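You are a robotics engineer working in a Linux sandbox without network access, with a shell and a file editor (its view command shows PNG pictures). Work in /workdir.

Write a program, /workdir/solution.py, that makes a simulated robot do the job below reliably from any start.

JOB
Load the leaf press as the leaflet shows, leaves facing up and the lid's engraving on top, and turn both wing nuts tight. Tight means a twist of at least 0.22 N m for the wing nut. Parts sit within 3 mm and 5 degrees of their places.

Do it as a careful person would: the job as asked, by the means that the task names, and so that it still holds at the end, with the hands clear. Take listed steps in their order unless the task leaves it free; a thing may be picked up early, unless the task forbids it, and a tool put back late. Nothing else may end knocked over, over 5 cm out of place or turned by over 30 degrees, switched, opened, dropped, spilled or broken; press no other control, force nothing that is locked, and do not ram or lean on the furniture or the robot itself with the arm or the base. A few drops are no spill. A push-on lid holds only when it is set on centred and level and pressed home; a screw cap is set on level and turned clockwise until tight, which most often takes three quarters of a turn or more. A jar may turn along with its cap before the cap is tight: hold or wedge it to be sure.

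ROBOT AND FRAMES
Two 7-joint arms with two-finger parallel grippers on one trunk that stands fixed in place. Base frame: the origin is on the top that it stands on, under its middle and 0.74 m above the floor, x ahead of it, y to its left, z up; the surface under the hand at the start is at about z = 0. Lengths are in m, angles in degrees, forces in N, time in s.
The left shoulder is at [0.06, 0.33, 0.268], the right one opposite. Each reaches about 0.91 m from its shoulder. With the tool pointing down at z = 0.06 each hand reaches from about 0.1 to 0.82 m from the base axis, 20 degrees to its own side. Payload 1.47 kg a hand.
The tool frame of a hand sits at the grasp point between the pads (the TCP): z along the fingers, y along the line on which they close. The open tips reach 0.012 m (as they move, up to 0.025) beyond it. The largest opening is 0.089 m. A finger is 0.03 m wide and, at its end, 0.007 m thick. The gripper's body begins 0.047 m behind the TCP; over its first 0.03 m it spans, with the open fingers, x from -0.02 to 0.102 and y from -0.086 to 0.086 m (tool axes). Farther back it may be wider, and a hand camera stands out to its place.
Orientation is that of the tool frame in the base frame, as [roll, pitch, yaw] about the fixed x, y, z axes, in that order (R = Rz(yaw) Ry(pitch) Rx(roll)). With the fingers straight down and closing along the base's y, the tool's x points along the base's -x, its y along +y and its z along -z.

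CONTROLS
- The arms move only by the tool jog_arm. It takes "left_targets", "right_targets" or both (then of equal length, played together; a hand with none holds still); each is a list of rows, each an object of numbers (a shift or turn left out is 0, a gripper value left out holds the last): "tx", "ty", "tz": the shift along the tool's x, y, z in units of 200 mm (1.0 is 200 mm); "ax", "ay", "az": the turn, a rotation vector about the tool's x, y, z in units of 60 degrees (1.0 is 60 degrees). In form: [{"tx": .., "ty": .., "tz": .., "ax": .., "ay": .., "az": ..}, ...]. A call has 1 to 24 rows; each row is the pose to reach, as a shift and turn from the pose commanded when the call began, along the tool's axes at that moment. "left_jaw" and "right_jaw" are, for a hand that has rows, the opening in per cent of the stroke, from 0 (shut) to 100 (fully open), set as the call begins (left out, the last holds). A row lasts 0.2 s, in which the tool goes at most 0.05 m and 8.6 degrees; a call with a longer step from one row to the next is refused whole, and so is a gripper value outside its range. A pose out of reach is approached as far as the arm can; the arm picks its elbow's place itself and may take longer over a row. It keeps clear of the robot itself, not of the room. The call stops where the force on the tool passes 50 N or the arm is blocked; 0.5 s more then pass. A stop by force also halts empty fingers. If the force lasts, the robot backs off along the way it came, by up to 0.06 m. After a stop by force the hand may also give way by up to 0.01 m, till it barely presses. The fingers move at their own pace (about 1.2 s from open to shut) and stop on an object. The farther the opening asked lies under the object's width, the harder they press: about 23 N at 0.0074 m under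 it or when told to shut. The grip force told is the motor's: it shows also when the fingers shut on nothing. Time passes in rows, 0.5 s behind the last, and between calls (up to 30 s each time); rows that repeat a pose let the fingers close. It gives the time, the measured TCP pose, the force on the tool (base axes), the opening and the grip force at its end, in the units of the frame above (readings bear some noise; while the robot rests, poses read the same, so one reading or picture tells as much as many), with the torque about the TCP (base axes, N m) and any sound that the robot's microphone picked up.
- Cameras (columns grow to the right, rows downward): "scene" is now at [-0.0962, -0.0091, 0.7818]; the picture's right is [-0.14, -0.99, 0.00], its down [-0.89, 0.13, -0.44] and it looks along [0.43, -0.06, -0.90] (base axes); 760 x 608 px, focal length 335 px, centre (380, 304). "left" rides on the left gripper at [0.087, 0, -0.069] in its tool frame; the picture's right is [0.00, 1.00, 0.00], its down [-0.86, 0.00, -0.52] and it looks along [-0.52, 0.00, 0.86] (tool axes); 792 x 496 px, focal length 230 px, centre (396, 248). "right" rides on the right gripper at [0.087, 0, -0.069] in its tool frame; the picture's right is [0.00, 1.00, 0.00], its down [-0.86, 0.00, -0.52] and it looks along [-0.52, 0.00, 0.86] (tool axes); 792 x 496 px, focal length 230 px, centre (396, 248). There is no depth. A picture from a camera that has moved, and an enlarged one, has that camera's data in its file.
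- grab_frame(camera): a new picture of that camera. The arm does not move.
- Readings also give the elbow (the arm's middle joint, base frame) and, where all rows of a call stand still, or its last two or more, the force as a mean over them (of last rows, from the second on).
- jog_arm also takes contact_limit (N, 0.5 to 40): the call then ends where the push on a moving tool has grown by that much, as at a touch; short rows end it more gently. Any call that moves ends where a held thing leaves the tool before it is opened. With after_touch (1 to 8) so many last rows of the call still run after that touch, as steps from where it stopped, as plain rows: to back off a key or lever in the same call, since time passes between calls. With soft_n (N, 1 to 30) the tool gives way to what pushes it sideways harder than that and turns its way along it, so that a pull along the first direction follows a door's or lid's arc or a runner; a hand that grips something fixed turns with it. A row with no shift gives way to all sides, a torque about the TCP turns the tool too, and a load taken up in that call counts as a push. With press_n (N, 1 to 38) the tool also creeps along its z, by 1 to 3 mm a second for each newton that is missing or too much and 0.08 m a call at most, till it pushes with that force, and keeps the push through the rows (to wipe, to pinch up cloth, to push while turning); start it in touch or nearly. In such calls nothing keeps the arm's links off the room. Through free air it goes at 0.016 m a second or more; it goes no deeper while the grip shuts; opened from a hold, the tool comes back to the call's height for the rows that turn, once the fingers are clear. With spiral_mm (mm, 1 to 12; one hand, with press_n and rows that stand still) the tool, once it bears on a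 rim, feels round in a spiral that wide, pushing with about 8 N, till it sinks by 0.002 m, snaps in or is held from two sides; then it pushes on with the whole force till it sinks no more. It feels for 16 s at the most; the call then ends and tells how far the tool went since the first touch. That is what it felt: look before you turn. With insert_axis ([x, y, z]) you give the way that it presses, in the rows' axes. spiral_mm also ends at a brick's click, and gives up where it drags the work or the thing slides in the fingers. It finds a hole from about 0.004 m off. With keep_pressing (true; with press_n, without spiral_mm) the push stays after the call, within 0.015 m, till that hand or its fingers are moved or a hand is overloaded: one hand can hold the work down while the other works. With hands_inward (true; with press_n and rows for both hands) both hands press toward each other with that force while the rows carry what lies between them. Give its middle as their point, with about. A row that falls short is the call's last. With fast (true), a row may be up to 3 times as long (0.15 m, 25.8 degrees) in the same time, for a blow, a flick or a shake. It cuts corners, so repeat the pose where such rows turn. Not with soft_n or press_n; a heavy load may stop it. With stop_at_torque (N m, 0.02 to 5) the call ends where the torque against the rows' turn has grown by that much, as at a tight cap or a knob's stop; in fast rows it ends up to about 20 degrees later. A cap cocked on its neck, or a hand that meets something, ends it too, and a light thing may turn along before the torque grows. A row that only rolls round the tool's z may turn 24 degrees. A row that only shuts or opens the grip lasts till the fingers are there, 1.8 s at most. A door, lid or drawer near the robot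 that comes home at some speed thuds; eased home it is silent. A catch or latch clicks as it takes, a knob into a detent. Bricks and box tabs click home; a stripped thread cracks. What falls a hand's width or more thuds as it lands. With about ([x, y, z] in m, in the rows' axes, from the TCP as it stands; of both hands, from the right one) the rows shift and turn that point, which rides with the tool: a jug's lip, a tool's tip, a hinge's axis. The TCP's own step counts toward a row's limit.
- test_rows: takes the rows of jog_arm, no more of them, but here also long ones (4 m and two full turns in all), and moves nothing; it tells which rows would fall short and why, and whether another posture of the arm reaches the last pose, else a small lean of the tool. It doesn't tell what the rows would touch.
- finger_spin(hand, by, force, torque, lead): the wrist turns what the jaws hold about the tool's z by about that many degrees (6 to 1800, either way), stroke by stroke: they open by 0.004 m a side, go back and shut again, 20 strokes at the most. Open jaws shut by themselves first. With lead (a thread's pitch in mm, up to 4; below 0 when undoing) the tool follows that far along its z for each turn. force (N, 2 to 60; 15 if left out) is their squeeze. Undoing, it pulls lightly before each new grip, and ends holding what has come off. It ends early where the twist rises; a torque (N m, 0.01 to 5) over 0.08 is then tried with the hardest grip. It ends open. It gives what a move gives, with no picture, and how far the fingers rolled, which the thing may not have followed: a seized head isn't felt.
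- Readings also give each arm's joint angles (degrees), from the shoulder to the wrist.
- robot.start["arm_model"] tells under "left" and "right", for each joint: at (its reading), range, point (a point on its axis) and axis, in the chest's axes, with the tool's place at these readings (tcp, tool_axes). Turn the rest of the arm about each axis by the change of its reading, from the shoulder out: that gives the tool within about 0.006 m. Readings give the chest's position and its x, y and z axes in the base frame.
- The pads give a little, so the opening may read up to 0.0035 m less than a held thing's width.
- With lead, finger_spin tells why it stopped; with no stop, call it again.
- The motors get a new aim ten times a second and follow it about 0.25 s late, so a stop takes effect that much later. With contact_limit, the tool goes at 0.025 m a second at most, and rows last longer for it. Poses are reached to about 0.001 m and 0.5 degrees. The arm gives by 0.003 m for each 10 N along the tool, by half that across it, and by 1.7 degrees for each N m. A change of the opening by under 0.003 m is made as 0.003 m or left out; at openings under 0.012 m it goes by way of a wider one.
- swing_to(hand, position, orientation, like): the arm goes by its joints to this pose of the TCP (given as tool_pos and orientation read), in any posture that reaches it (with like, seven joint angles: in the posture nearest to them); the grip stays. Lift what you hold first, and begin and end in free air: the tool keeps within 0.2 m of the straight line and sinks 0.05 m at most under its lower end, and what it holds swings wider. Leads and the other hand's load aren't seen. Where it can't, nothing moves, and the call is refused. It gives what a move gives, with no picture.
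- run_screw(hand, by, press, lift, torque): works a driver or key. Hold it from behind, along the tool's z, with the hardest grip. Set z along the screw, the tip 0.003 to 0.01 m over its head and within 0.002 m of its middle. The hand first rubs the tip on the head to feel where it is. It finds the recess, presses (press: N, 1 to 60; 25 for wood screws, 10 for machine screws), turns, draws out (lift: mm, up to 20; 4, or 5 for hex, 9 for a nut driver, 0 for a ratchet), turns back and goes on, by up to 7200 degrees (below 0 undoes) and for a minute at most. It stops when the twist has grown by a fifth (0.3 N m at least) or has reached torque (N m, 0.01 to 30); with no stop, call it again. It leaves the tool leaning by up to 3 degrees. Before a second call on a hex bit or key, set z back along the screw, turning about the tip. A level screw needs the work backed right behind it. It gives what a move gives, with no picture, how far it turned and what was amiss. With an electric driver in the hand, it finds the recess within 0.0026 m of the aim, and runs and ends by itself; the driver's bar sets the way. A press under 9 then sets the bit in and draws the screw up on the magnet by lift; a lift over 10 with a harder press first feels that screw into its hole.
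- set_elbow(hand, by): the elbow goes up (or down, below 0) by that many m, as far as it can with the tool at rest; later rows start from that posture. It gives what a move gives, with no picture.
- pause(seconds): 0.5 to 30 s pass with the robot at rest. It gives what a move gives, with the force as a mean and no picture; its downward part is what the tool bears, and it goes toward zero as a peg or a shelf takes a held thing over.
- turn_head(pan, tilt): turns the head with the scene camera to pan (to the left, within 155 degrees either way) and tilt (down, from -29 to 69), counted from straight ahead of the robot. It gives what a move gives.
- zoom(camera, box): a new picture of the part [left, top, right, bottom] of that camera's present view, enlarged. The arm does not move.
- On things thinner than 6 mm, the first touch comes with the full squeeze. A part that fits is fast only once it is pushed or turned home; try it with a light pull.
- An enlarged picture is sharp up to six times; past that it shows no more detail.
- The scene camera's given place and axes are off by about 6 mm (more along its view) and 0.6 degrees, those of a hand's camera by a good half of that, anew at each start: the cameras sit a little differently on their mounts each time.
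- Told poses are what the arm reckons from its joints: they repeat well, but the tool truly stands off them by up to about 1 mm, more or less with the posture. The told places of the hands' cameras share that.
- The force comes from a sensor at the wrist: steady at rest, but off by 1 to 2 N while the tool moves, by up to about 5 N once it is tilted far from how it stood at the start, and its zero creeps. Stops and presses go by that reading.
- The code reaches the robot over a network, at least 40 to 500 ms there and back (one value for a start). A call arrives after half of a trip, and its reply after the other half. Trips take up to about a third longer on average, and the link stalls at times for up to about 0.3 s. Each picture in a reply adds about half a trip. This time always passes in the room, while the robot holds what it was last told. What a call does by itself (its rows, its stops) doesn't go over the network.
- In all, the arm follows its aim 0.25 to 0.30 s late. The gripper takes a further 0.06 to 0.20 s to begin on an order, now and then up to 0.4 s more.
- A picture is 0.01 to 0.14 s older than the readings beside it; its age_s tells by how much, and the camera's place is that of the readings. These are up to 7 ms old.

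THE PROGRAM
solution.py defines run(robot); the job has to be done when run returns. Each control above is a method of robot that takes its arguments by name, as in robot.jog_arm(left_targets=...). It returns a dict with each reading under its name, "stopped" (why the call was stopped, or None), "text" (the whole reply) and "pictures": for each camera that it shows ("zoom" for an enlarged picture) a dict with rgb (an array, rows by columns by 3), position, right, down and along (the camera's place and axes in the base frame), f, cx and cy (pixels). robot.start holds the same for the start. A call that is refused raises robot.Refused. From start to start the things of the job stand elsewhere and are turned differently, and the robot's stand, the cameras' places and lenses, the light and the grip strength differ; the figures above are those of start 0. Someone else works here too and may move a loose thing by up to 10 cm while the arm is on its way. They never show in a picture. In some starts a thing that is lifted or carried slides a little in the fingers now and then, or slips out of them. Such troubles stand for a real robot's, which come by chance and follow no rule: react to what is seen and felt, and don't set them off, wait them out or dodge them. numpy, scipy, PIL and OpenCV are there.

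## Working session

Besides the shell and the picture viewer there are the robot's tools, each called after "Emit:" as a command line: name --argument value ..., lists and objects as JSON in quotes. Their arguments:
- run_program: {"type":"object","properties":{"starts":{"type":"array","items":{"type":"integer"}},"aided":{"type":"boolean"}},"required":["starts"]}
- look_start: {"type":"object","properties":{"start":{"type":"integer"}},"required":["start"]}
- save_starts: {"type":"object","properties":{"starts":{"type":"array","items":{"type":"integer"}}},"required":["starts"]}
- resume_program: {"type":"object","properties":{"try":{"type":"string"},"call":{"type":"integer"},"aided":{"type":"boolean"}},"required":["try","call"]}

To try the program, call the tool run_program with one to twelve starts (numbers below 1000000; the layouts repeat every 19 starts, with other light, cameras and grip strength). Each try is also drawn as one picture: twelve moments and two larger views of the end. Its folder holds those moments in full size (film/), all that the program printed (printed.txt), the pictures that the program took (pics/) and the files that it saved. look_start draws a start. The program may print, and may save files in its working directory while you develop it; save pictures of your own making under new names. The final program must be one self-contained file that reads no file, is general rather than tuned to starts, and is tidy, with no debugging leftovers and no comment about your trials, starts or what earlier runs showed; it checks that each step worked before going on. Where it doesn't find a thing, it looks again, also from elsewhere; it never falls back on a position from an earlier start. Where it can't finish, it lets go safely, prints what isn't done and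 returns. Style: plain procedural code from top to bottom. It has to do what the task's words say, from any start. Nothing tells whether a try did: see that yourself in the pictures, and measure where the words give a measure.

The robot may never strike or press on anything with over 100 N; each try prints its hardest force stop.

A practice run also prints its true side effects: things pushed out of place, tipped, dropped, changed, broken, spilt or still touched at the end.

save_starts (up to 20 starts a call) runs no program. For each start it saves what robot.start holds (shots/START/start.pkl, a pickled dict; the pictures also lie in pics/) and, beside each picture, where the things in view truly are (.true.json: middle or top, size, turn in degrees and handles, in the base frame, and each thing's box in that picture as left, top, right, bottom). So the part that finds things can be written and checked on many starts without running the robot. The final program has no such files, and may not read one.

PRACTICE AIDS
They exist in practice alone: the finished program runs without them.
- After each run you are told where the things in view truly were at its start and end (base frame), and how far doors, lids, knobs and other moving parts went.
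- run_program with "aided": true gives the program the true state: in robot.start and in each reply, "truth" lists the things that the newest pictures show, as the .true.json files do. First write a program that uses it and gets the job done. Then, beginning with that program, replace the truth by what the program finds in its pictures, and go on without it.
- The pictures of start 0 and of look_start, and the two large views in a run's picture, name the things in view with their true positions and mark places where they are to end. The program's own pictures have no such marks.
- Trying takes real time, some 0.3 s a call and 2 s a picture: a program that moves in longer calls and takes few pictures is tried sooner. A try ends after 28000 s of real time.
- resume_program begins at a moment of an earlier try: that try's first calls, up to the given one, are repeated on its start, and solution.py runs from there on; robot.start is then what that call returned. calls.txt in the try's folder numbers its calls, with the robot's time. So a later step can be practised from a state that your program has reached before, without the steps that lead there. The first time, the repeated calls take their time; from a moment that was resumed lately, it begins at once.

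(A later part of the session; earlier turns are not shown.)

View /workdir/my/scenes1.png

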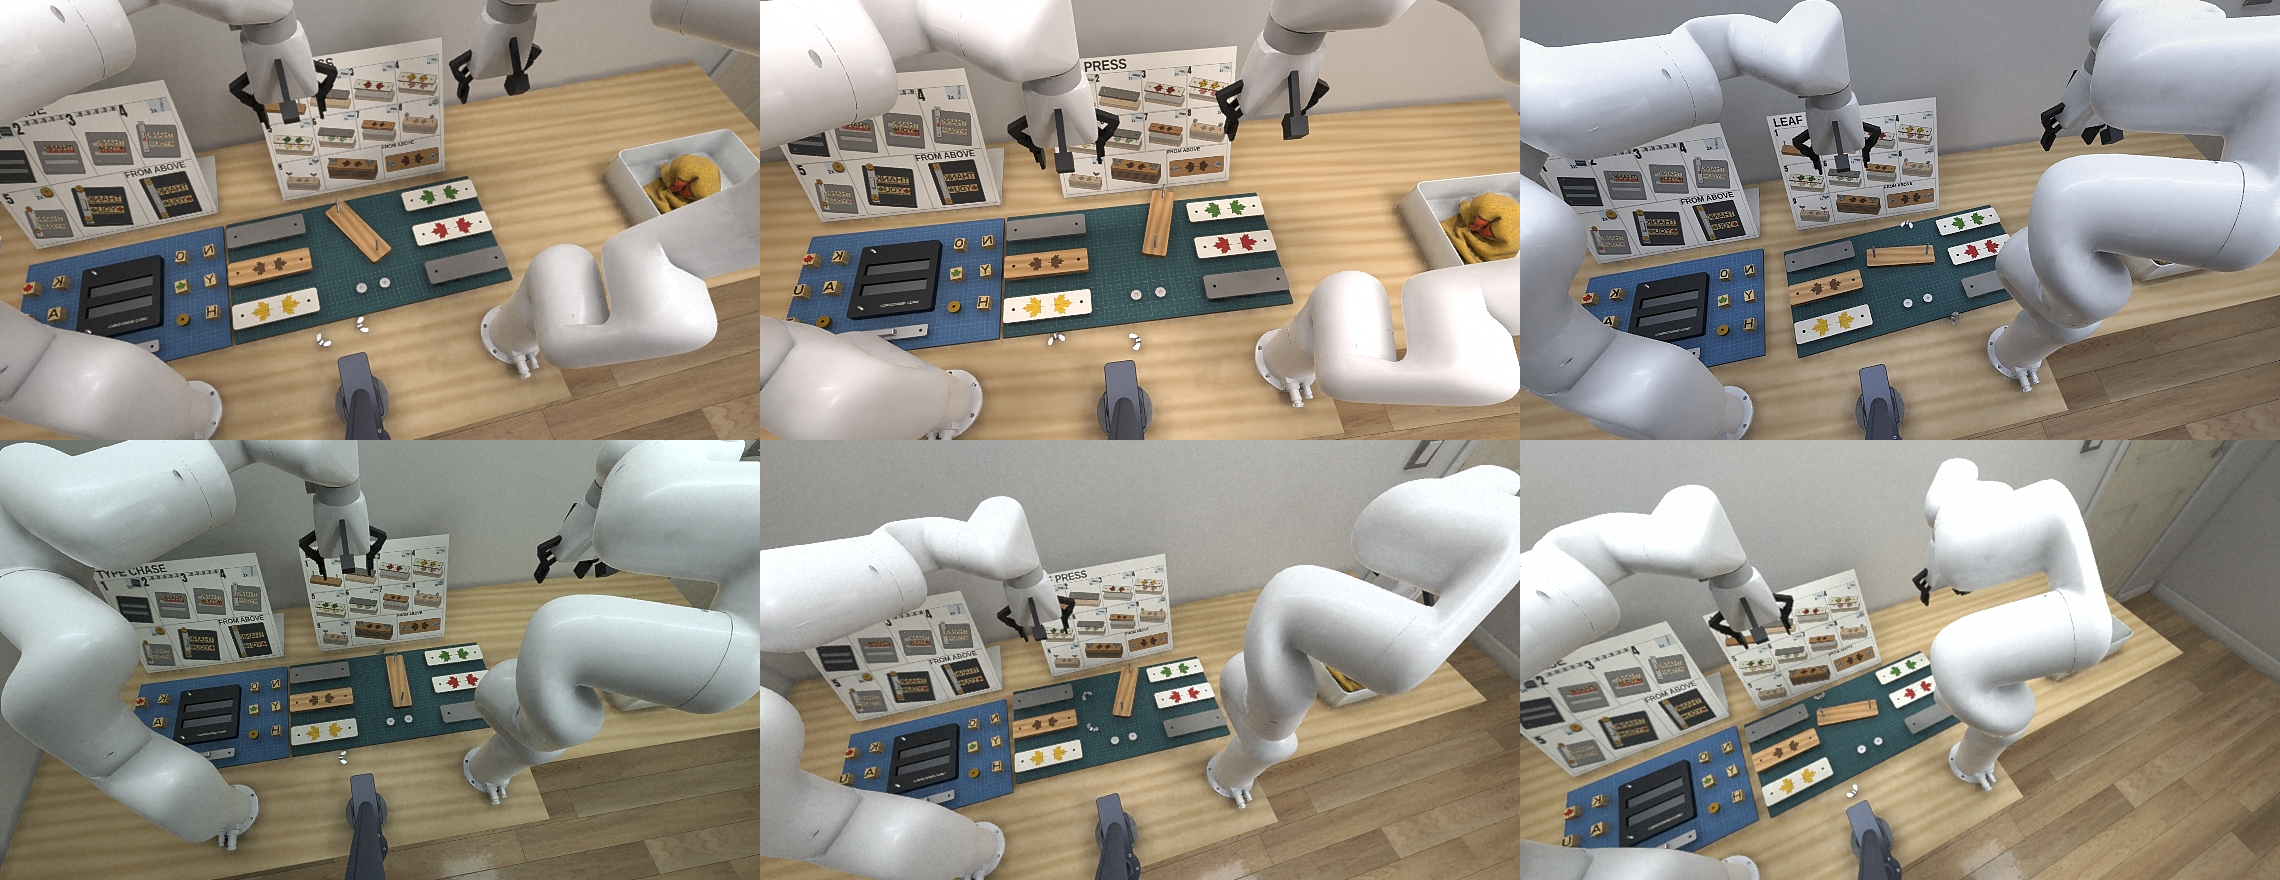

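View /workdir/my/scenes2.png

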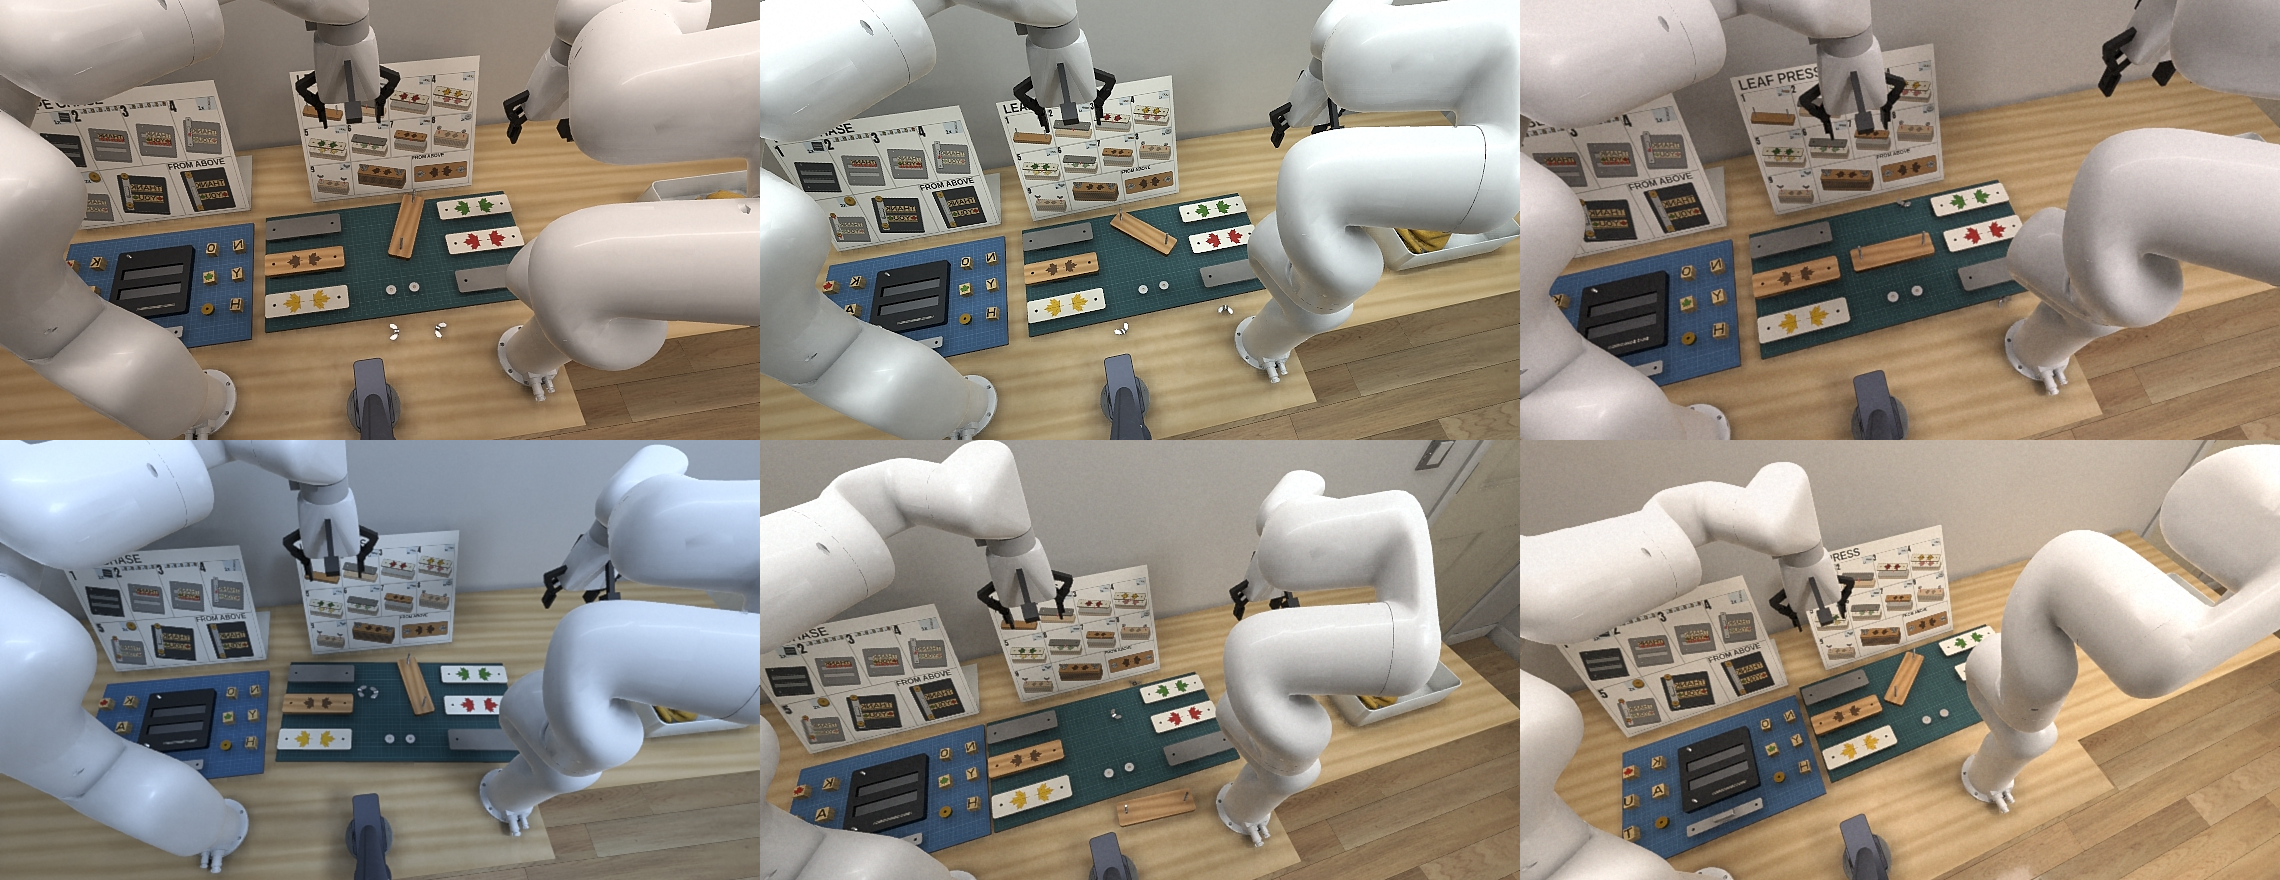

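```bash
cd /workdir; cat > my/lib0.py <<'E'
import numpy as np, cv2, pickle, time
from scipy.spatial.transform import Rotation as Rot
from PIL import Image
S={}
def note(r):
    for k,v in r.items():
        if k not in('pictures',): S[k]=v
    return r
def pose(h):
    return np.array(S[h+'_tool_pos']), Rot.from_euler('xyz',S[h+'_orientation'],degrees=True).as_matrix()
def down(yaw,tilt=0):
    return (Rot.from_euler('z',yaw,degrees=True)*Rot.from_euler('y',180+tilt,degrees=True)).as_matrix()
def rows_to(h,p,R,step=0.045,astep=8):
    p0,R0=pose(h)
    d=R0.T@(np.array(p)-p0); w=Rot.from_matrix(R0.T@R).as_rotvec(degrees=True)
    n=max(1,int(np.ceil(max(np.linalg.norm(d)/step,np.linalg.norm(w)/astep))))
    return [dict(zip(('tx','ty','tz','ax','ay','az'),map(float,np.r_[d*i/n/0.2,w*i/n/60]))) for i in range(1,n+1)]
def move(robot,h,p,R,jaw=None,step=0.045,**kw):
    while True:
        rows=rows_to(h,p,R,step)
        a={h+'_targets':rows[:24]}
        if jaw is not None: a[h+'_jaw']=jaw
        r=note(robot.jog_arm(**a,**kw))
        if len(rows)<=24 or r['stopped']: break
    print('move',h,np.round(p,4),'->',S[h+'_tool_pos'],S[h+'_orientation'],S[h+'_joint angles'],S[h+'_ft_force'],S[h+'_opening'],r['stopped'],list(r['pictures']))
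    return r
def proj(c,P):
    d=np.array(P)-c['position']
    return np.array([c['cx']+c['f']*(d@c['right'])/(d@c['along']),c['cy']+c['f']*(d@c['down'])/(d@c['along'])])
def zoom_at(robot,cam,c,P,w):
    u,v=proj(c,P); H,W=c['rgb'].shape[:2]; h=w*H/W
    u=np.clip(u,w/2,W-w/2); v=np.clip(v,h/2,H-h/2)
    r=robot.zoom(camera=cam,box=[float(u-w/2),float(v-h/2),float(u+w/2),float(v+h/2)])
    return r
def thing(name,k=0):
    return [t for t in S['truth'] if t['name']==name][k]
E
cat my/lib0.py > solution.py; cat >> solution.py <<'E'
def run(robot):
    note(robot.start)
    print(type(S['truth']), S['truth'])
    t=time.time()
    r=move(robot,'left',[0.3,0.3,0.3],down(0)); print(r['text']); print(time.time()-t, r.keys())
    r=move(robot,'right',[0.3,-0.4,0.3],down(0))
    r=note(robot.turn_head(pan=-10,tilt=45)); print(r['text'],list(r['pictures']))
    c=robot.grab_frame(camera='scene')['pictures']['scene']
    r=zoom_at(robot,'scene',c,[0.6,-0.121,0.133],200); print(r['text'], {k:(v if k!='rgb' else v.shape) for k,v in r['pictures']['zoom'].items()})
    r=move(robot,'right',[0.36,-0.12,0.2],down(0,-20))
    c=robot.grab_frame(camera='right')['pictures']['right']
    zoom_at(robot,'right',c,[0.6,-0.121,0.133],400)
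    r=move(robot,'right',[0.345,-0.117,0.07],down(0))
    c=robot.grab_frame(camera='right')['pictures']['right']
    r=zoom_at(robot,'right',c,[0.345,-0.117,0.016],132); print(r['text'], {k:(v if k!='rgb' else v.shape) for k,v in r['pictures']['zoom'].items()})
    zoom_at(robot,'right',c,[0.406,-0.109-0.07,0.05],200)
    zoom_at(robot,'right',c,[0.23,-0.114,0.02],200)
    r=move(robot,'right',[0.24,-0.117,0.06],down(0))
    c=robot.grab_frame(camera='right')['pictures']['right']
    zoom_at(robot,'right',c,[0.345,-0.117,0.016],132)
    zoom_at(robot,'right',c,[0.23,-0.114,0.02],200)
    zoom_at(robot,'right',c,[0.327,-0.3,0.02],200)
    r=move(robot,'right',[0.327,-0.325,0.08],down(0))
    c=robot.grab_frame(camera='right')['pictures']['right']
    zoom_at(robot,'right',c,[0.327,-0.325,0.024],400)
    print(time.time()-t)
E
```

```text
(no output)
```

Emit:
run_program --starts '[0]' --aided true

```text
start 0: the program ran to its end; ended at 13 s after 21 calls; force stops 0; side effects: none; picture: runs/002_start0/film.png
truly, at the start (base frame, m): press base middle [0.406, -0.109, 0.041], turned 90.0 degrees; felt pad middle [0.421, 0.1, 0.024], turned -89.0 degrees; red leaf blotter middle [0.327, -0.325, 0.024], turned -89.0 degrees; yellow leaf blotter middle [0.225, 0.098, 0.024], turned -89.0 degrees; green leaf blotter middle [0.425, -0.324, 0.024], turned -89.0 degrees; felt pad middle [0.229, -0.326, 0.024], turned -89.0 degrees; press lid middle [0.323, 0.099, 0.027], turned -89.0 degrees; steel washer middle [0.23, -0.088, 0.02], turned -89.0 degrees; steel washer middle [0.231, -0.14, 0.02], turned -89.0 degrees; wing nut middle [0.345, -0.117, 0.016], turned -36.0 degrees; wing nut middle [0.128, -0.04, 0.007], turned 7.0 degrees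; leaf press leaflet middle [0.618, -0.121, 0.133], turned -91.0 degrees; teal project board middle [0.325, -0.113, 0.011], turned -89.0 degrees; letter n block middle [0.4, 0.268, 0.021], turned -84.0 degrees; letter y block middle [0.325, 0.268, 0.021], turned -84.0 degrees; letter o block middle [0.4, 0.33, 0.021], turned -95.0 degrees
truly, at the end (base frame, m): press base middle [0.406, -0.109, 0.041], turned 90.0 degrees; felt pad middle [0.421, 0.1, 0.024], turned -89.0 degrees; red leaf blotter middle [0.327, -0.325, 0.024], turned -89.0 degrees; yellow leaf blotter middle [0.225, 0.098, 0.024], turned -89.0 degrees; green leaf blotter middle [0.425, -0.324, 0.024], turned -89.0 degrees; felt pad middle [0.229, -0.326, 0.024], turned -89.0 degrees; press lid middle [0.323, 0.099, 0.027], turned -89.0 degrees; steel washer middle [0.23, -0.088, 0.02], turned -89.0 degrees; steel washer middle [0.231, -0.14, 0.02], turned -89.0 degrees; wing nut middle [0.345, -0.117, 0.016], turned -36.0 degrees; wing nut middle [0.128, -0.04, 0.007], turned 7.0 degrees; teal project board middle [0.325, -0.113, 0.011], turned -89.0 degrees; green leaf block middle [0.325, 0.33, 0.021], turned -84.0 degrees; letter y block middle [0.325, 0.268, 0.021], turned -84.0 degrees; letter h block middle [0.25, 0.268, 0.021], turned -95.0 degrees; thumb nut middle [0.25, 0.33, 0.017], turned 90.0 degrees
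oint angles', 'left_elbow', 'right_tool_pos', 'right_orientation', 'right_ft_force', 'right_wrist_torque', 'right_opening', 'right_gripper_force', 'right_joint angles', 'right_elbow', "left joints allow a turn about the tool's z of", 'chest position', 'chest axes', 'head pan, tilt', 'truth', 'pictures'])
move right [ 0.3 -0.4  0.3] -> [0.2997, -0.3996, 0.2999] [-180.0, 0.1, -179.8] [49.2, -66.3, -36.3, 139.8, -33.4, 99.6, -153.8] [0.4, 0.2, 0.0] 0.0889 None []
time: 4.8
left_tool_pos: [0.2996, 0.2999, 0.2997]
left_orientation: [-180.0, 0.0, 180.0]
left_ft_force: [0.2, -0.2, 0.3]
left_wrist_torque: [0.02, 0.04, 0.0]
left_opening: 0.0889
left_gripper_force: 0.0
left_joint angles: [21.5, -48.9, -9.4, 143.6, -7.1, 85.0, -164.1]
left_elbow: [-0.1109, 0.406, 0.4999]
right_tool_pos: [0.2999, -0.3996, 0.3]
right_orientation: [-179.9, 0.0, -179.8]
right_ft_force: [0.1, -0.1, 0.0]
right_wrist_torque: [0.01, 0.03, 0.0]
right_opening: 0.0889
right_gripper_force: 0.0
right_joint angles: [49.3, -66.0, -36.3, 139.6, -33.4, 99.7, -153.8]
right_elbow: [-0.08, -0.5402, 0.4261]
chest position: [-0.0, -0.0001, 0.268]
chest axes: [[1.0, 0.0, 0.0], [0.0, 1.0, 0.0], [0.0, 0.0, 1.0]]
head pan, tilt: [-10.1, 45.1] []
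3.80 times; it has an f, cx and cy of its own {'position': array([-0.0759, -0.0149,  0.8068]), 'right': array([-0.1747, -0.9846,  0.    ]), 'down': array([-0.6972,  0.1237, -0.7061]), 'along': array([ 0.6953, -0.1234, -0.7081]), 'f': 1274.0, 'cx': 398.2, 'cy': 315.4, 'age_s': 0.023, 'rgb': (608, 760, 3)}
move right [ 0.36 -0.12  0.2 ] -> [0.3607, -0.1204, 0.2] [-179.7, 19.8, 179.9] [65.8, -31.1, -23.9, 152.3, -36.2, 47.5, -113.5] [-0.3, 0.0, 0.4] 0.0889 None []
move right [ 0.345 -0.117  0.07 ] -> [0.3463, -0.1162, 0.0707] [179.9, 0.0, 179.7] [78.2, -5.5, -42.3, 151.4, -6.8, 32.8, -138.0] [0.0, 0.4, 0.8] 0.0889 None []
6.00 times; it has an f, cx and cy of its own {'position': array([ 0.2594, -0.1166,  0.1394]), 'right': array([0.0045, 1.    , 0.0027]), 'down': array([ 0.855 , -0.0053,  0.5186]), 'along': array([ 5.186e-01, -1.000e-04, -8.550e-01]), 'f': 1378.4, 'cx': 399.6, 'cy': 161.0, 'age_s': 0.026, 'rgb': (496, 792, 3)}
move right [ 0.24  -0.117  0.06 ] -> [0.2394, -0.1174, 0.0591] [179.8, 0.3, -179.8] [77.5, -19.9, -32.6, 166.8, -20.6, 31.5, -115.9] [0.1, -0.3, 0.3] 0.0889 None []
move right [ 0.327 -0.325  0.08 ] -> [0.3271, -0.3259, 0.0798] [179.5, -0.1, -179.8] [45.8, -36.0, -53.0, 165.9, -40.3, 45.5, -150.6] [0.2, 0.0, 0.4] 0.0889 None []
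23.043137788772583
```

```bash
cd /workdir; ls runs/002_start0 runs/002_start0/pics; cat runs/002_start0/calls.txt; cut -c1-300 runs/002_start0/printed.txt | head -32
```

```text
runs/002_start0:
calls.txt
film
film.png
pics
printed.txt
solution.py

runs/002_start0/pics:
000_left.json
000_left.png
000_right.json
000_right.png
000_scene.json
000_scene.png
004_scene.json
004_scene.png
005_zoom.json
005_zoom.png
007_right.json
007_right.png
008_zoom.json
008_zoom.png
010_right.json
010_right.png
011_zoom.json
011_zoom.png
012_zoom.json
012_zoom.png
013_zoom.json
013_zoom.png
016_right.json
016_right.png
017_zoom.json
017_zoom.png
018_zoom.json
018_zoom.png
019_zoom.json
019_zoom.png
021_right.json
021_right.png
022_zoom.json
022_zoom.png
1 2.4 s jog_arm
2 3.4 s jog_arm
3 4.8 s turn_head
4 4.8 s grab_frame
5 5.0 s zoom
6 7.1 s jog_arm
7 7.2 s grab_frame
8 7.3 s zoom
9 8.6 s jog_arm
10 8.7 s grab_frame
11 8.8 s zoom
12 9.0 s zoom
13 9.1 s zoom
14 10.4 s jog_arm
15 10.5 s grab_frame
16 10.7 s zoom
17 10.8 s zoom
18 10.9 s zoom
19 12.8 s jog_arm
20 12.9 s grab_frame
21 13.1 s zoom
<class 'list'> [{'name': 'press base', 'centre': [0.406, -0.109, 0.041], 'size': [0.18, 0.054, 0.064], 'yaw': 90.0, 'tilt': 0, 'foot_top_z': [0.009, 0.073]}, {'name': 'felt pad', 'centre': [0.421, 0.1, 0.024], 'size': [0.18, 0.054, 0.006], 'yaw': -89.0, 'tilt': 0, 'foot_top_z': [0.021, 0.027]}, {'na
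move left [0.3 0.3 0.3] -> [0.2997, 0.2997, 0.2998] [-179.9, 0.0, 180.0] [21.5, -48.9, -9.5, 143.5, -7.0, 85.0, -164.1] [0.2, 0.0, 0.3] 0.0889 None []
time: 2.4
left_tool_pos: [0.2997, 0.2997, 0.2998]
left_orientation: [-179.9, 0.0, 180.0]
left_ft_force: [0.2, 0.0, 0.3]
left_wrist_torque: [0.0, 0.03, 0.0]
left_opening: 0.0889
left_gripper_force: 0.0
left_joint angles: [21.5, -48.9, -9.5, 143.5, -7.0, 85.0, -164.1]
left_elbow: [-0.1109, 0.406, 0.4999]
right_tool_pos: [0.3616, -0.3386, 0.3129]
right_orientation: [-179.9, 0.0, -179.8]
right_ft_force: [0.0, 0.1, 0.0]
right_wrist_torque: [-0.02, 0.0, 0.0]
right_opening: 0.0889
right_gripper_force: 0.0
right_joint angles: [59.8, -51.3, -39.6, 132.0, -29.9, 91.8, -148.7]
right_elbow: [-0.0141, -0.5228, 0.483]
left joints allow a turn about the tool's z of: [100.0, -360.0]
chest position: [-0.0, -0.0001, 0.268]
chest axes: [[1.0, 0.0001, 0.0], [-0.0001, 1.0, 0.0], [0.0, 0.0, 1.0]]
head pan, tilt: [-8.1, 64.0]
2.1262454986572266 dict_keys(['stopped', 'text', 'time', 'left_tool_pos', 'left_orientation', 'left_ft_force', 'left_wrist_torque', 'left_opening', 'left_gripper_force', 'left_joint angles', 'left_elbow', 'right_tool_pos', 'right_orientation', 'right_ft_force', 'right_wrist_torque', 'right_opening',
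move right [ 0.3 -0.4  0.3] -> [0.2997, -0.3996, 0.2999] [-180.0, 0.1, -179.8] [49.2, -66.3, -36.3, 139.8, -33.4, 99.6, -153.8] [0.4, 0.2, 0.0] 0.0889 None []
time: 4.8
left_tool_pos: [0.2996, 0.2999, 0.2997]
left_orientation: [-180.0, 0.0, 180.0]
left_ft_force: [0.2, -0.2, 0.3]
left_wrist_torque: [0.02, 0.04, 0.0]
left_opening: 0.0889
left_gripper_force: 0.0
```

View /workdir/runs/002_start0/pics/005_zoom.png

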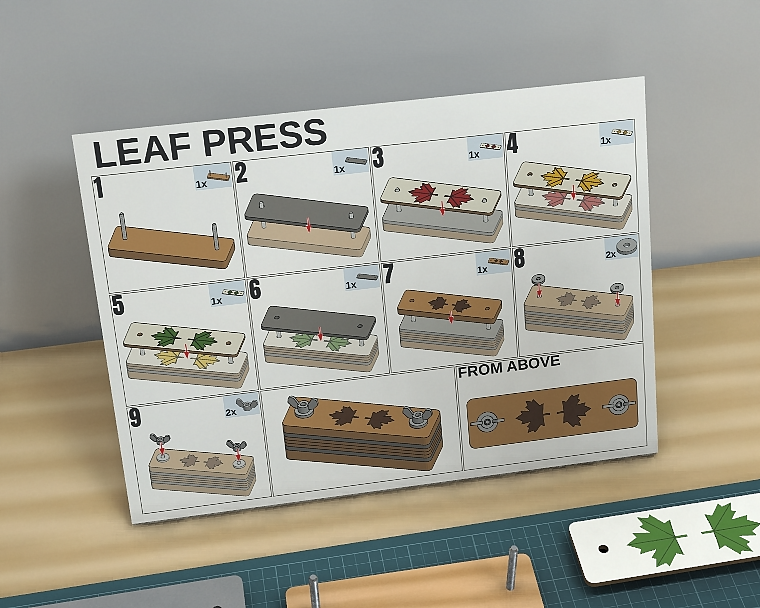

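```bash
cd /workdir; cat > my/mont.py <<'E'
import sys
from PIL import Image, ImageDraw
out=sys.argv[1]; cols=int(sys.argv[2]); sc=float(sys.argv[3]); fs=sys.argv[4:]
ims=[Image.open(f).convert('RGB') for f in fs]
w=int(max(i.width for i in ims)*sc); h=int(max(i.height for i in ims)*sc)
W=Image.new('RGB',(w*cols,h*((len(ims)+cols-1)//cols)))
for k,(im,f) in enumerate(zip(ims,fs)):
    im=im.resize((int(im.width*sc),int(im.height*sc)),Image.LANCZOS)
    ImageDraw.Draw(im).text((3,3),'/'.join(f.split('/')[-3:]).replace('pics/',''),fill=(255,0,255))
    W.paste(im,((k%cols)*w,(k//cols)*h))
W.save(out)
E
cd runs/002_start0/pics; python3 ../../../my/mont.py ../../../my/m.png 2 1 010_right.png 011_zoom.png 012_zoom.png 016_right.png 017_zoom.png 018_zoom.png 019_zoom.png 022_zoom.png; python3 -c "
from PIL import Image
Image.open('008_zoom.png').rotate(180).save('../../../my/leaflet.png')"
```

```text
(no output)
```

View /workdir/my/m.png

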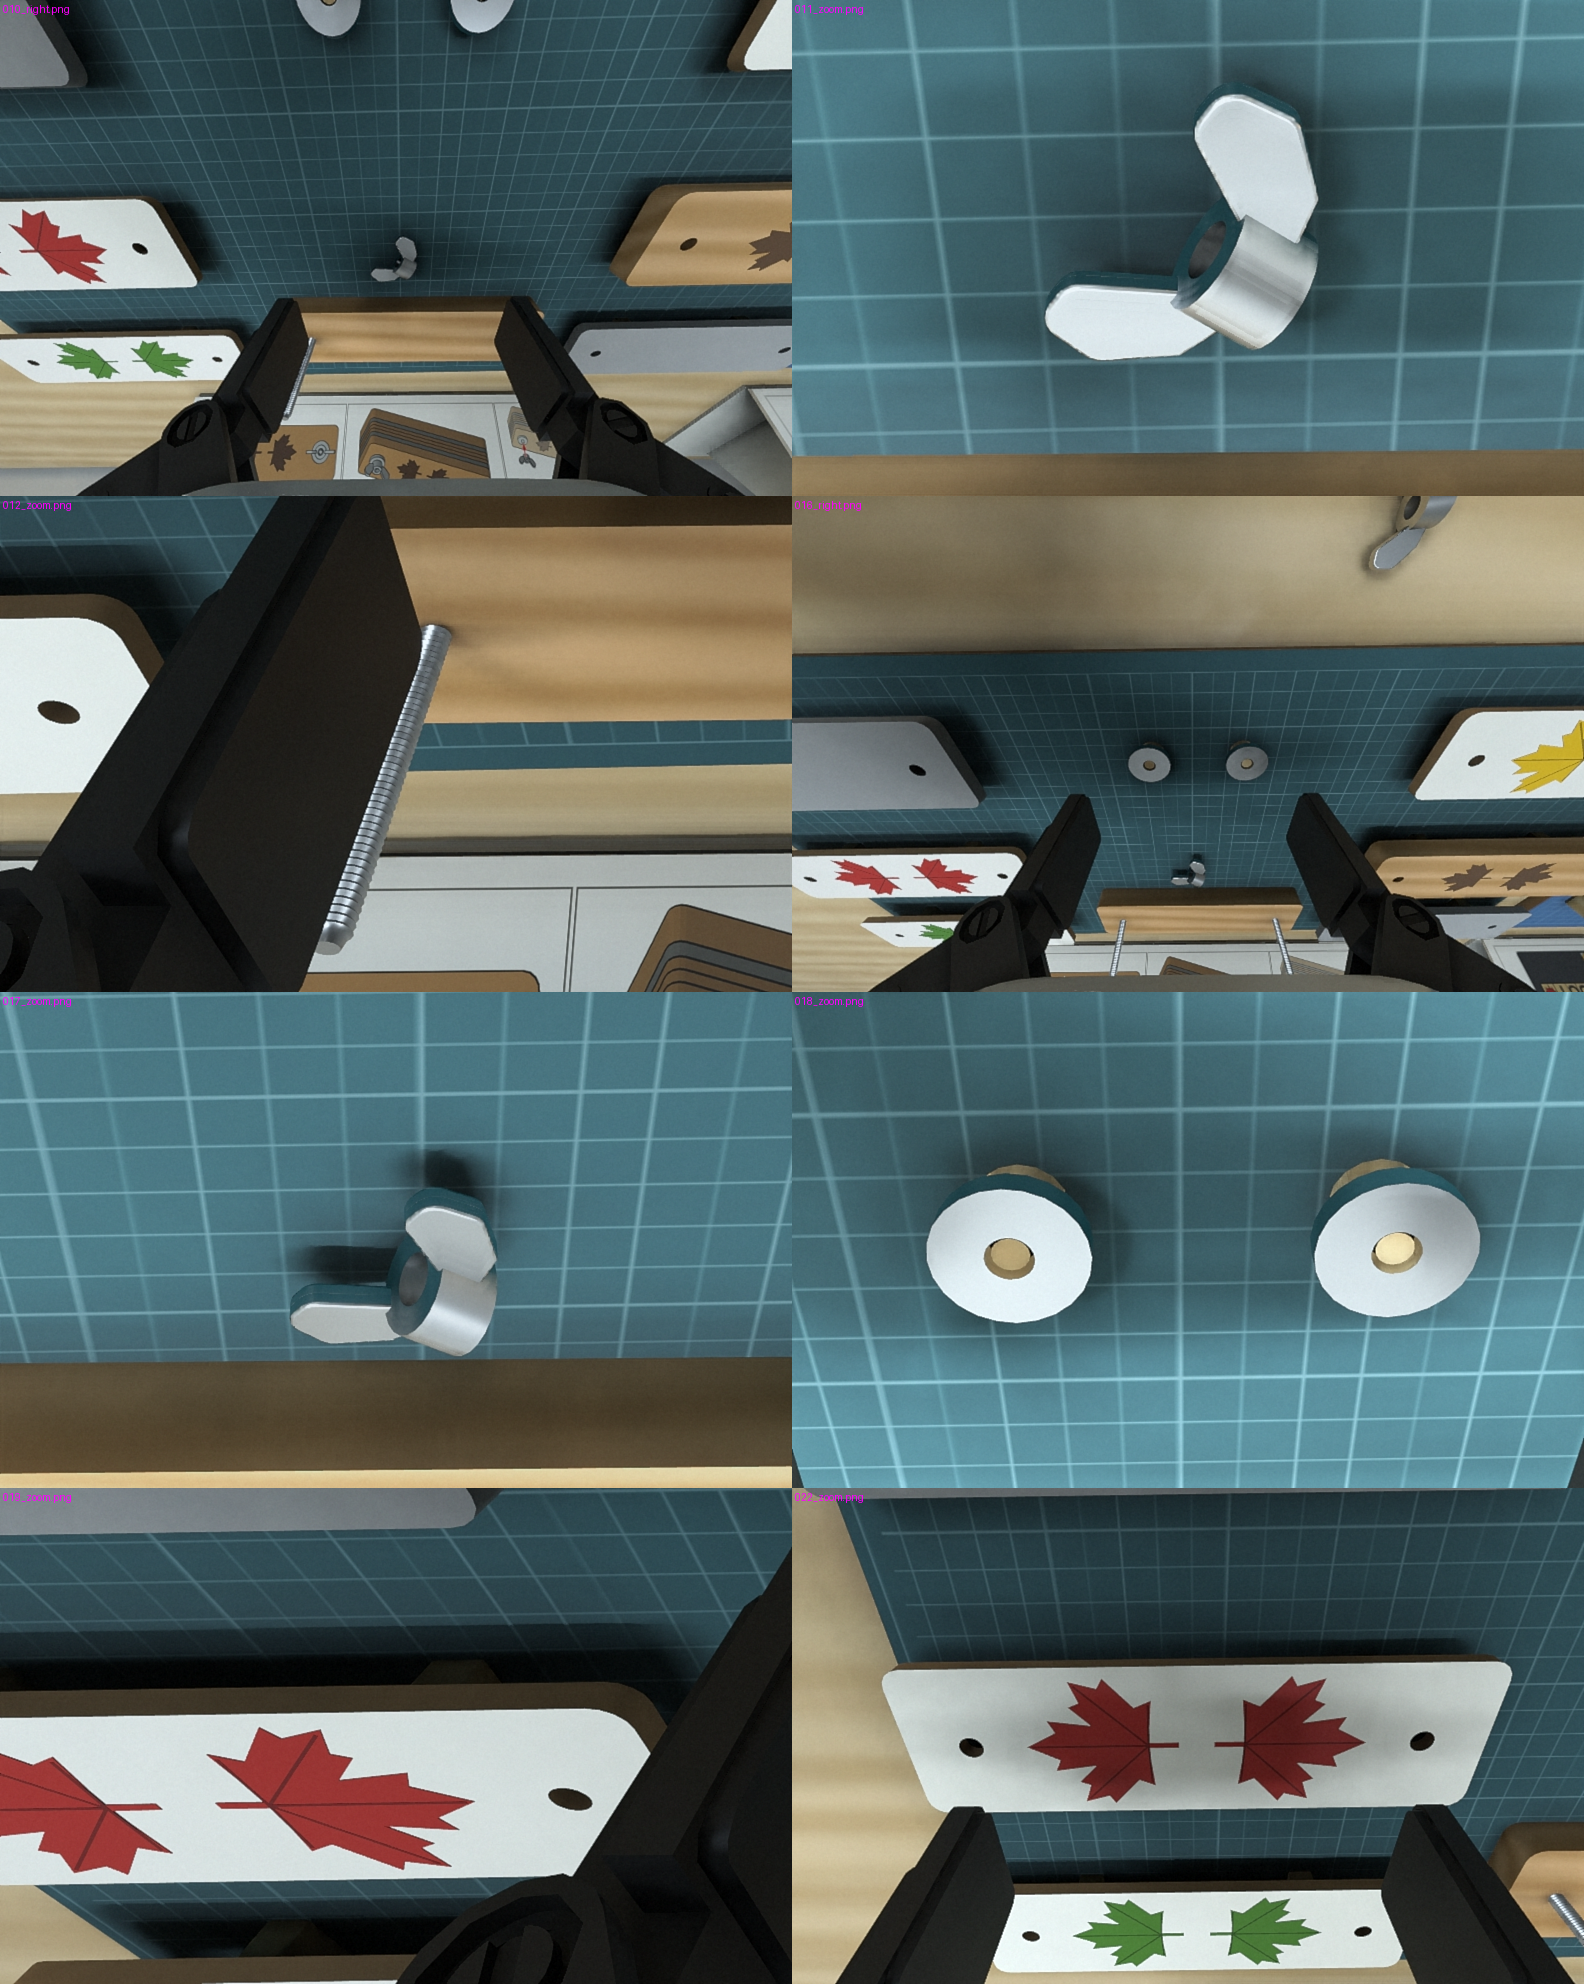

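```bash
cd /workdir; cat > my/mount.py <<'E'
import pickle,numpy as np,json,cv2
from scipy.spatial.transform import Rotation as Rot
from PIL import Image
np.set_printoptions(precision=4,suppress=True,linewidth=200)
tiles=[]
for s in range(19):
    st=pickle.load(open(f'shots/{s}/start.pkl','rb'))
    o=[]
    for h in('left','right'):
        R=Rot.from_euler('xyz',st[h+'_orientation'],degrees=True).as_matrix(); p=np.array(st[h+'_tool_pos']); c=st['pictures'][h]
        o+=[R.T@(c['position']-p),R.T@c['along'],c['f']]
    print(s,*o,st['pictures']['scene']['f'],st['left_opening'],st['right_joint angles'])
    tiles.append(np.rot90(st['pictures']['left']['rgb'][180:470,:560],2))
tiles.append(tiles[0]*0)
Image.fromarray(np.vstack([np.hstack(tiles[i:i+4]) for i in range(0,20,4)])).save('my/m.png')
E
python3 my/mount.py
```

```text
0 [ 0.0868 -0.0015 -0.0688] [-0.5171  0.0008  0.8559] 229.7 [ 0.0871 -0.0001 -0.0696] [-0.5169 -0.0003  0.8561] 229.7 335.3 0.0889 [59.8, -51.4, -39.6, 132.0, -30.0, 91.8, -148.7]
1 [ 0.0864 -0.0011 -0.0691] [-0.5169  0.0013  0.856 ] 229.7 [ 0.0867 -0.0001 -0.0694] [-0.5168  0.0002  0.8561] 229.7 363.3 0.0888 [-55.6, -36.9, 20.6, 142.7, 12.7, 72.9, 137.3]
2 [ 0.0874 -0.0011 -0.0691] [-0.518   0.0016  0.8554] 229.7 [ 0.087  -0.0001 -0.0695] [-0.5174  0.0026  0.8557] 229.7 303.2 0.0889 [-67.4, -22.7, 36.3, 122.6, 13.6, 76.4, 143.4]
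3 [ 0.0882  0.0001 -0.0692] [-0.5162 -0.0005  0.8564] 229.7 [ 0.0869  0.0002 -0.0695] [-0.5172  0.0006  0.8559] 229.7 338.7 0.0888 [-64.3, -27.8, 32.3, 119.4, 14.5, 84.8, 143.6]
4 [ 0.0876  0.0002 -0.0692] [-0.5168  0.0003  0.8561] 229.7 [ 0.0868  0.0003 -0.0695] [-0.5177  0.0002  0.8555] 229.7 315.4 0.0888 [-53.6, -36.3, 38.8, 132.1, 22.2, 78.5, 154.7]
5 [ 0.087   0.0012 -0.0688] [-0.5177  0.0007  0.8556] 229.7 [ 0.0864  0.0003 -0.0694] [-0.5171  0.0009  0.856 ] 229.7 294.3 0.089 [-65.4, -20.0, 32.3, 113.8, 10.5, 83.3, 144.0]
6 [ 0.0854  0.0001 -0.0692] [-0.516   0.0006  0.8566] 229.7 [ 0.0867 -0.0001 -0.0695] [-0.517  0.     0.856] 229.7 377.1 0.0887 [72.7, -33.1, -63.8, 120.8, -30.1, 77.2, -159.5]
7 [ 0.086   0.0015 -0.0689] [-0.5168  0.0002  0.8561] 229.7 [ 0.0865 -0.     -0.0694] [-0.5182  0.0003  0.8553] 229.7 383.2 0.0887 [71.8, -46.9, -40.8, 128.6, -28.6, 90.3, -139.1]
8 [ 0.0863  0.0009 -0.0692] [-0.5171 -0.0017  0.8559] 229.7 [ 0.0865  0.0001 -0.0692] [-0.5169 -0.0011  0.8561] 229.7 331.2 0.0888 [-68.2, -23.5, 35.5, 122.8, 13.8, 77.1, 141.8]
9 [ 0.0857 -0.0001 -0.0691] [-0.5171 -0.0002  0.8559] 229.7 [ 0.0865 -0.0001 -0.0696] [-0.5169 -0.0002  0.8561] 229.7 291.6 0.0888 [-63.8, -23.0, 29.6, 119.2, 11.2, 81.2, 142.2]
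10 [ 0.0883 -0.0005 -0.0689] [-0.5165 -0.0007  0.8562] 229.7 [ 0.087   0.0002 -0.0698] [-0.5154 -0.0006  0.8569] 229.7 291.8 0.0889 [-88.9, -16.8, 23.5, 119.5, 6.8, 76.1, 112.1]
11 [ 0.0861 -0.0007 -0.0692] [-0.5169  0.001   0.856 ] 229.7 [ 0.0868 -0.0003 -0.0695] [-0.5175  0.0015  0.8556] 229.7 288.1 0.0887 [-66.3, -28.4, 44.6, 127.8, 20.3, 74.2, 148.8]
12 [ 0.0874 -0.001  -0.0691] [-0.5163  0.0015  0.8564] 229.7 [ 0.087  -0.0001 -0.0696] [-0.5165  0.0015  0.8563] 229.7 370.0 0.0888 [-56.0, -34.1, 39.6, 131.7, 21.5, 76.8, 153.2]
13 [ 0.0857 -0.0006 -0.069 ] [-0.5161  0.0009  0.8566] 229.7 [ 0.0866 -0.0002 -0.0694] [-0.5172  0.0013  0.8559] 229.7 345.9 0.0888 [-72.6, -21.8, 45.3, 127.9, 16.5, 68.6, 144.4]
14 [ 0.0854 -0.0004 -0.0656] [-0.5168  0.0006  0.8561] 229.7 [ 0.087  -0.0002 -0.0694] [-0.5174  0.0012  0.8557] 229.7 392.7 0.0888 [-57.2, -26.6, 18.6, 119.6, 8.3, 85.8, 139.0]
15 [ 0.0882  0.0004 -0.0689] [-0.5161  0.      0.8566] 229.7 [ 0.0871  0.0002 -0.0696] [-0.5175  0.0007  0.8557] 229.7 328.3 0.0888 [-67.9, -22.0, 38.4, 128.0, 14.4, 70.3, 143.5]
16 [ 0.0868  0.001  -0.0693] [-0.5169  0.0018  0.8561] 229.7 [ 0.0864  0.     -0.0694] [-0.5182  0.0013  0.8553] 229.7 334.8 0.0888 [-75.1, -23.6, 45.8, 126.8, 17.7, 71.0, 142.2]
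17 [ 0.0878  0.001  -0.0692] [-0.5176  0.0012  0.8557] 229.7 [ 0.0869  0.0003 -0.0696] [-0.5176  0.0009  0.8556] 229.7 328.2 0.0888 [-87.7, -15.2, -0.9, 115.6, -0.3, 79.7, 91.4]
18 [ 0.0882 -0.0009 -0.0692] [-0.5166 -0.0008  0.8562] 229.7 [ 0.0871  0.0002 -0.0696] [-0.5178 -0.0007  0.8555] 229.7 354.7 0.0887 [-60.3, -28.5, 29.1, 123.5, 13.6, 82.0, 143.9]
```

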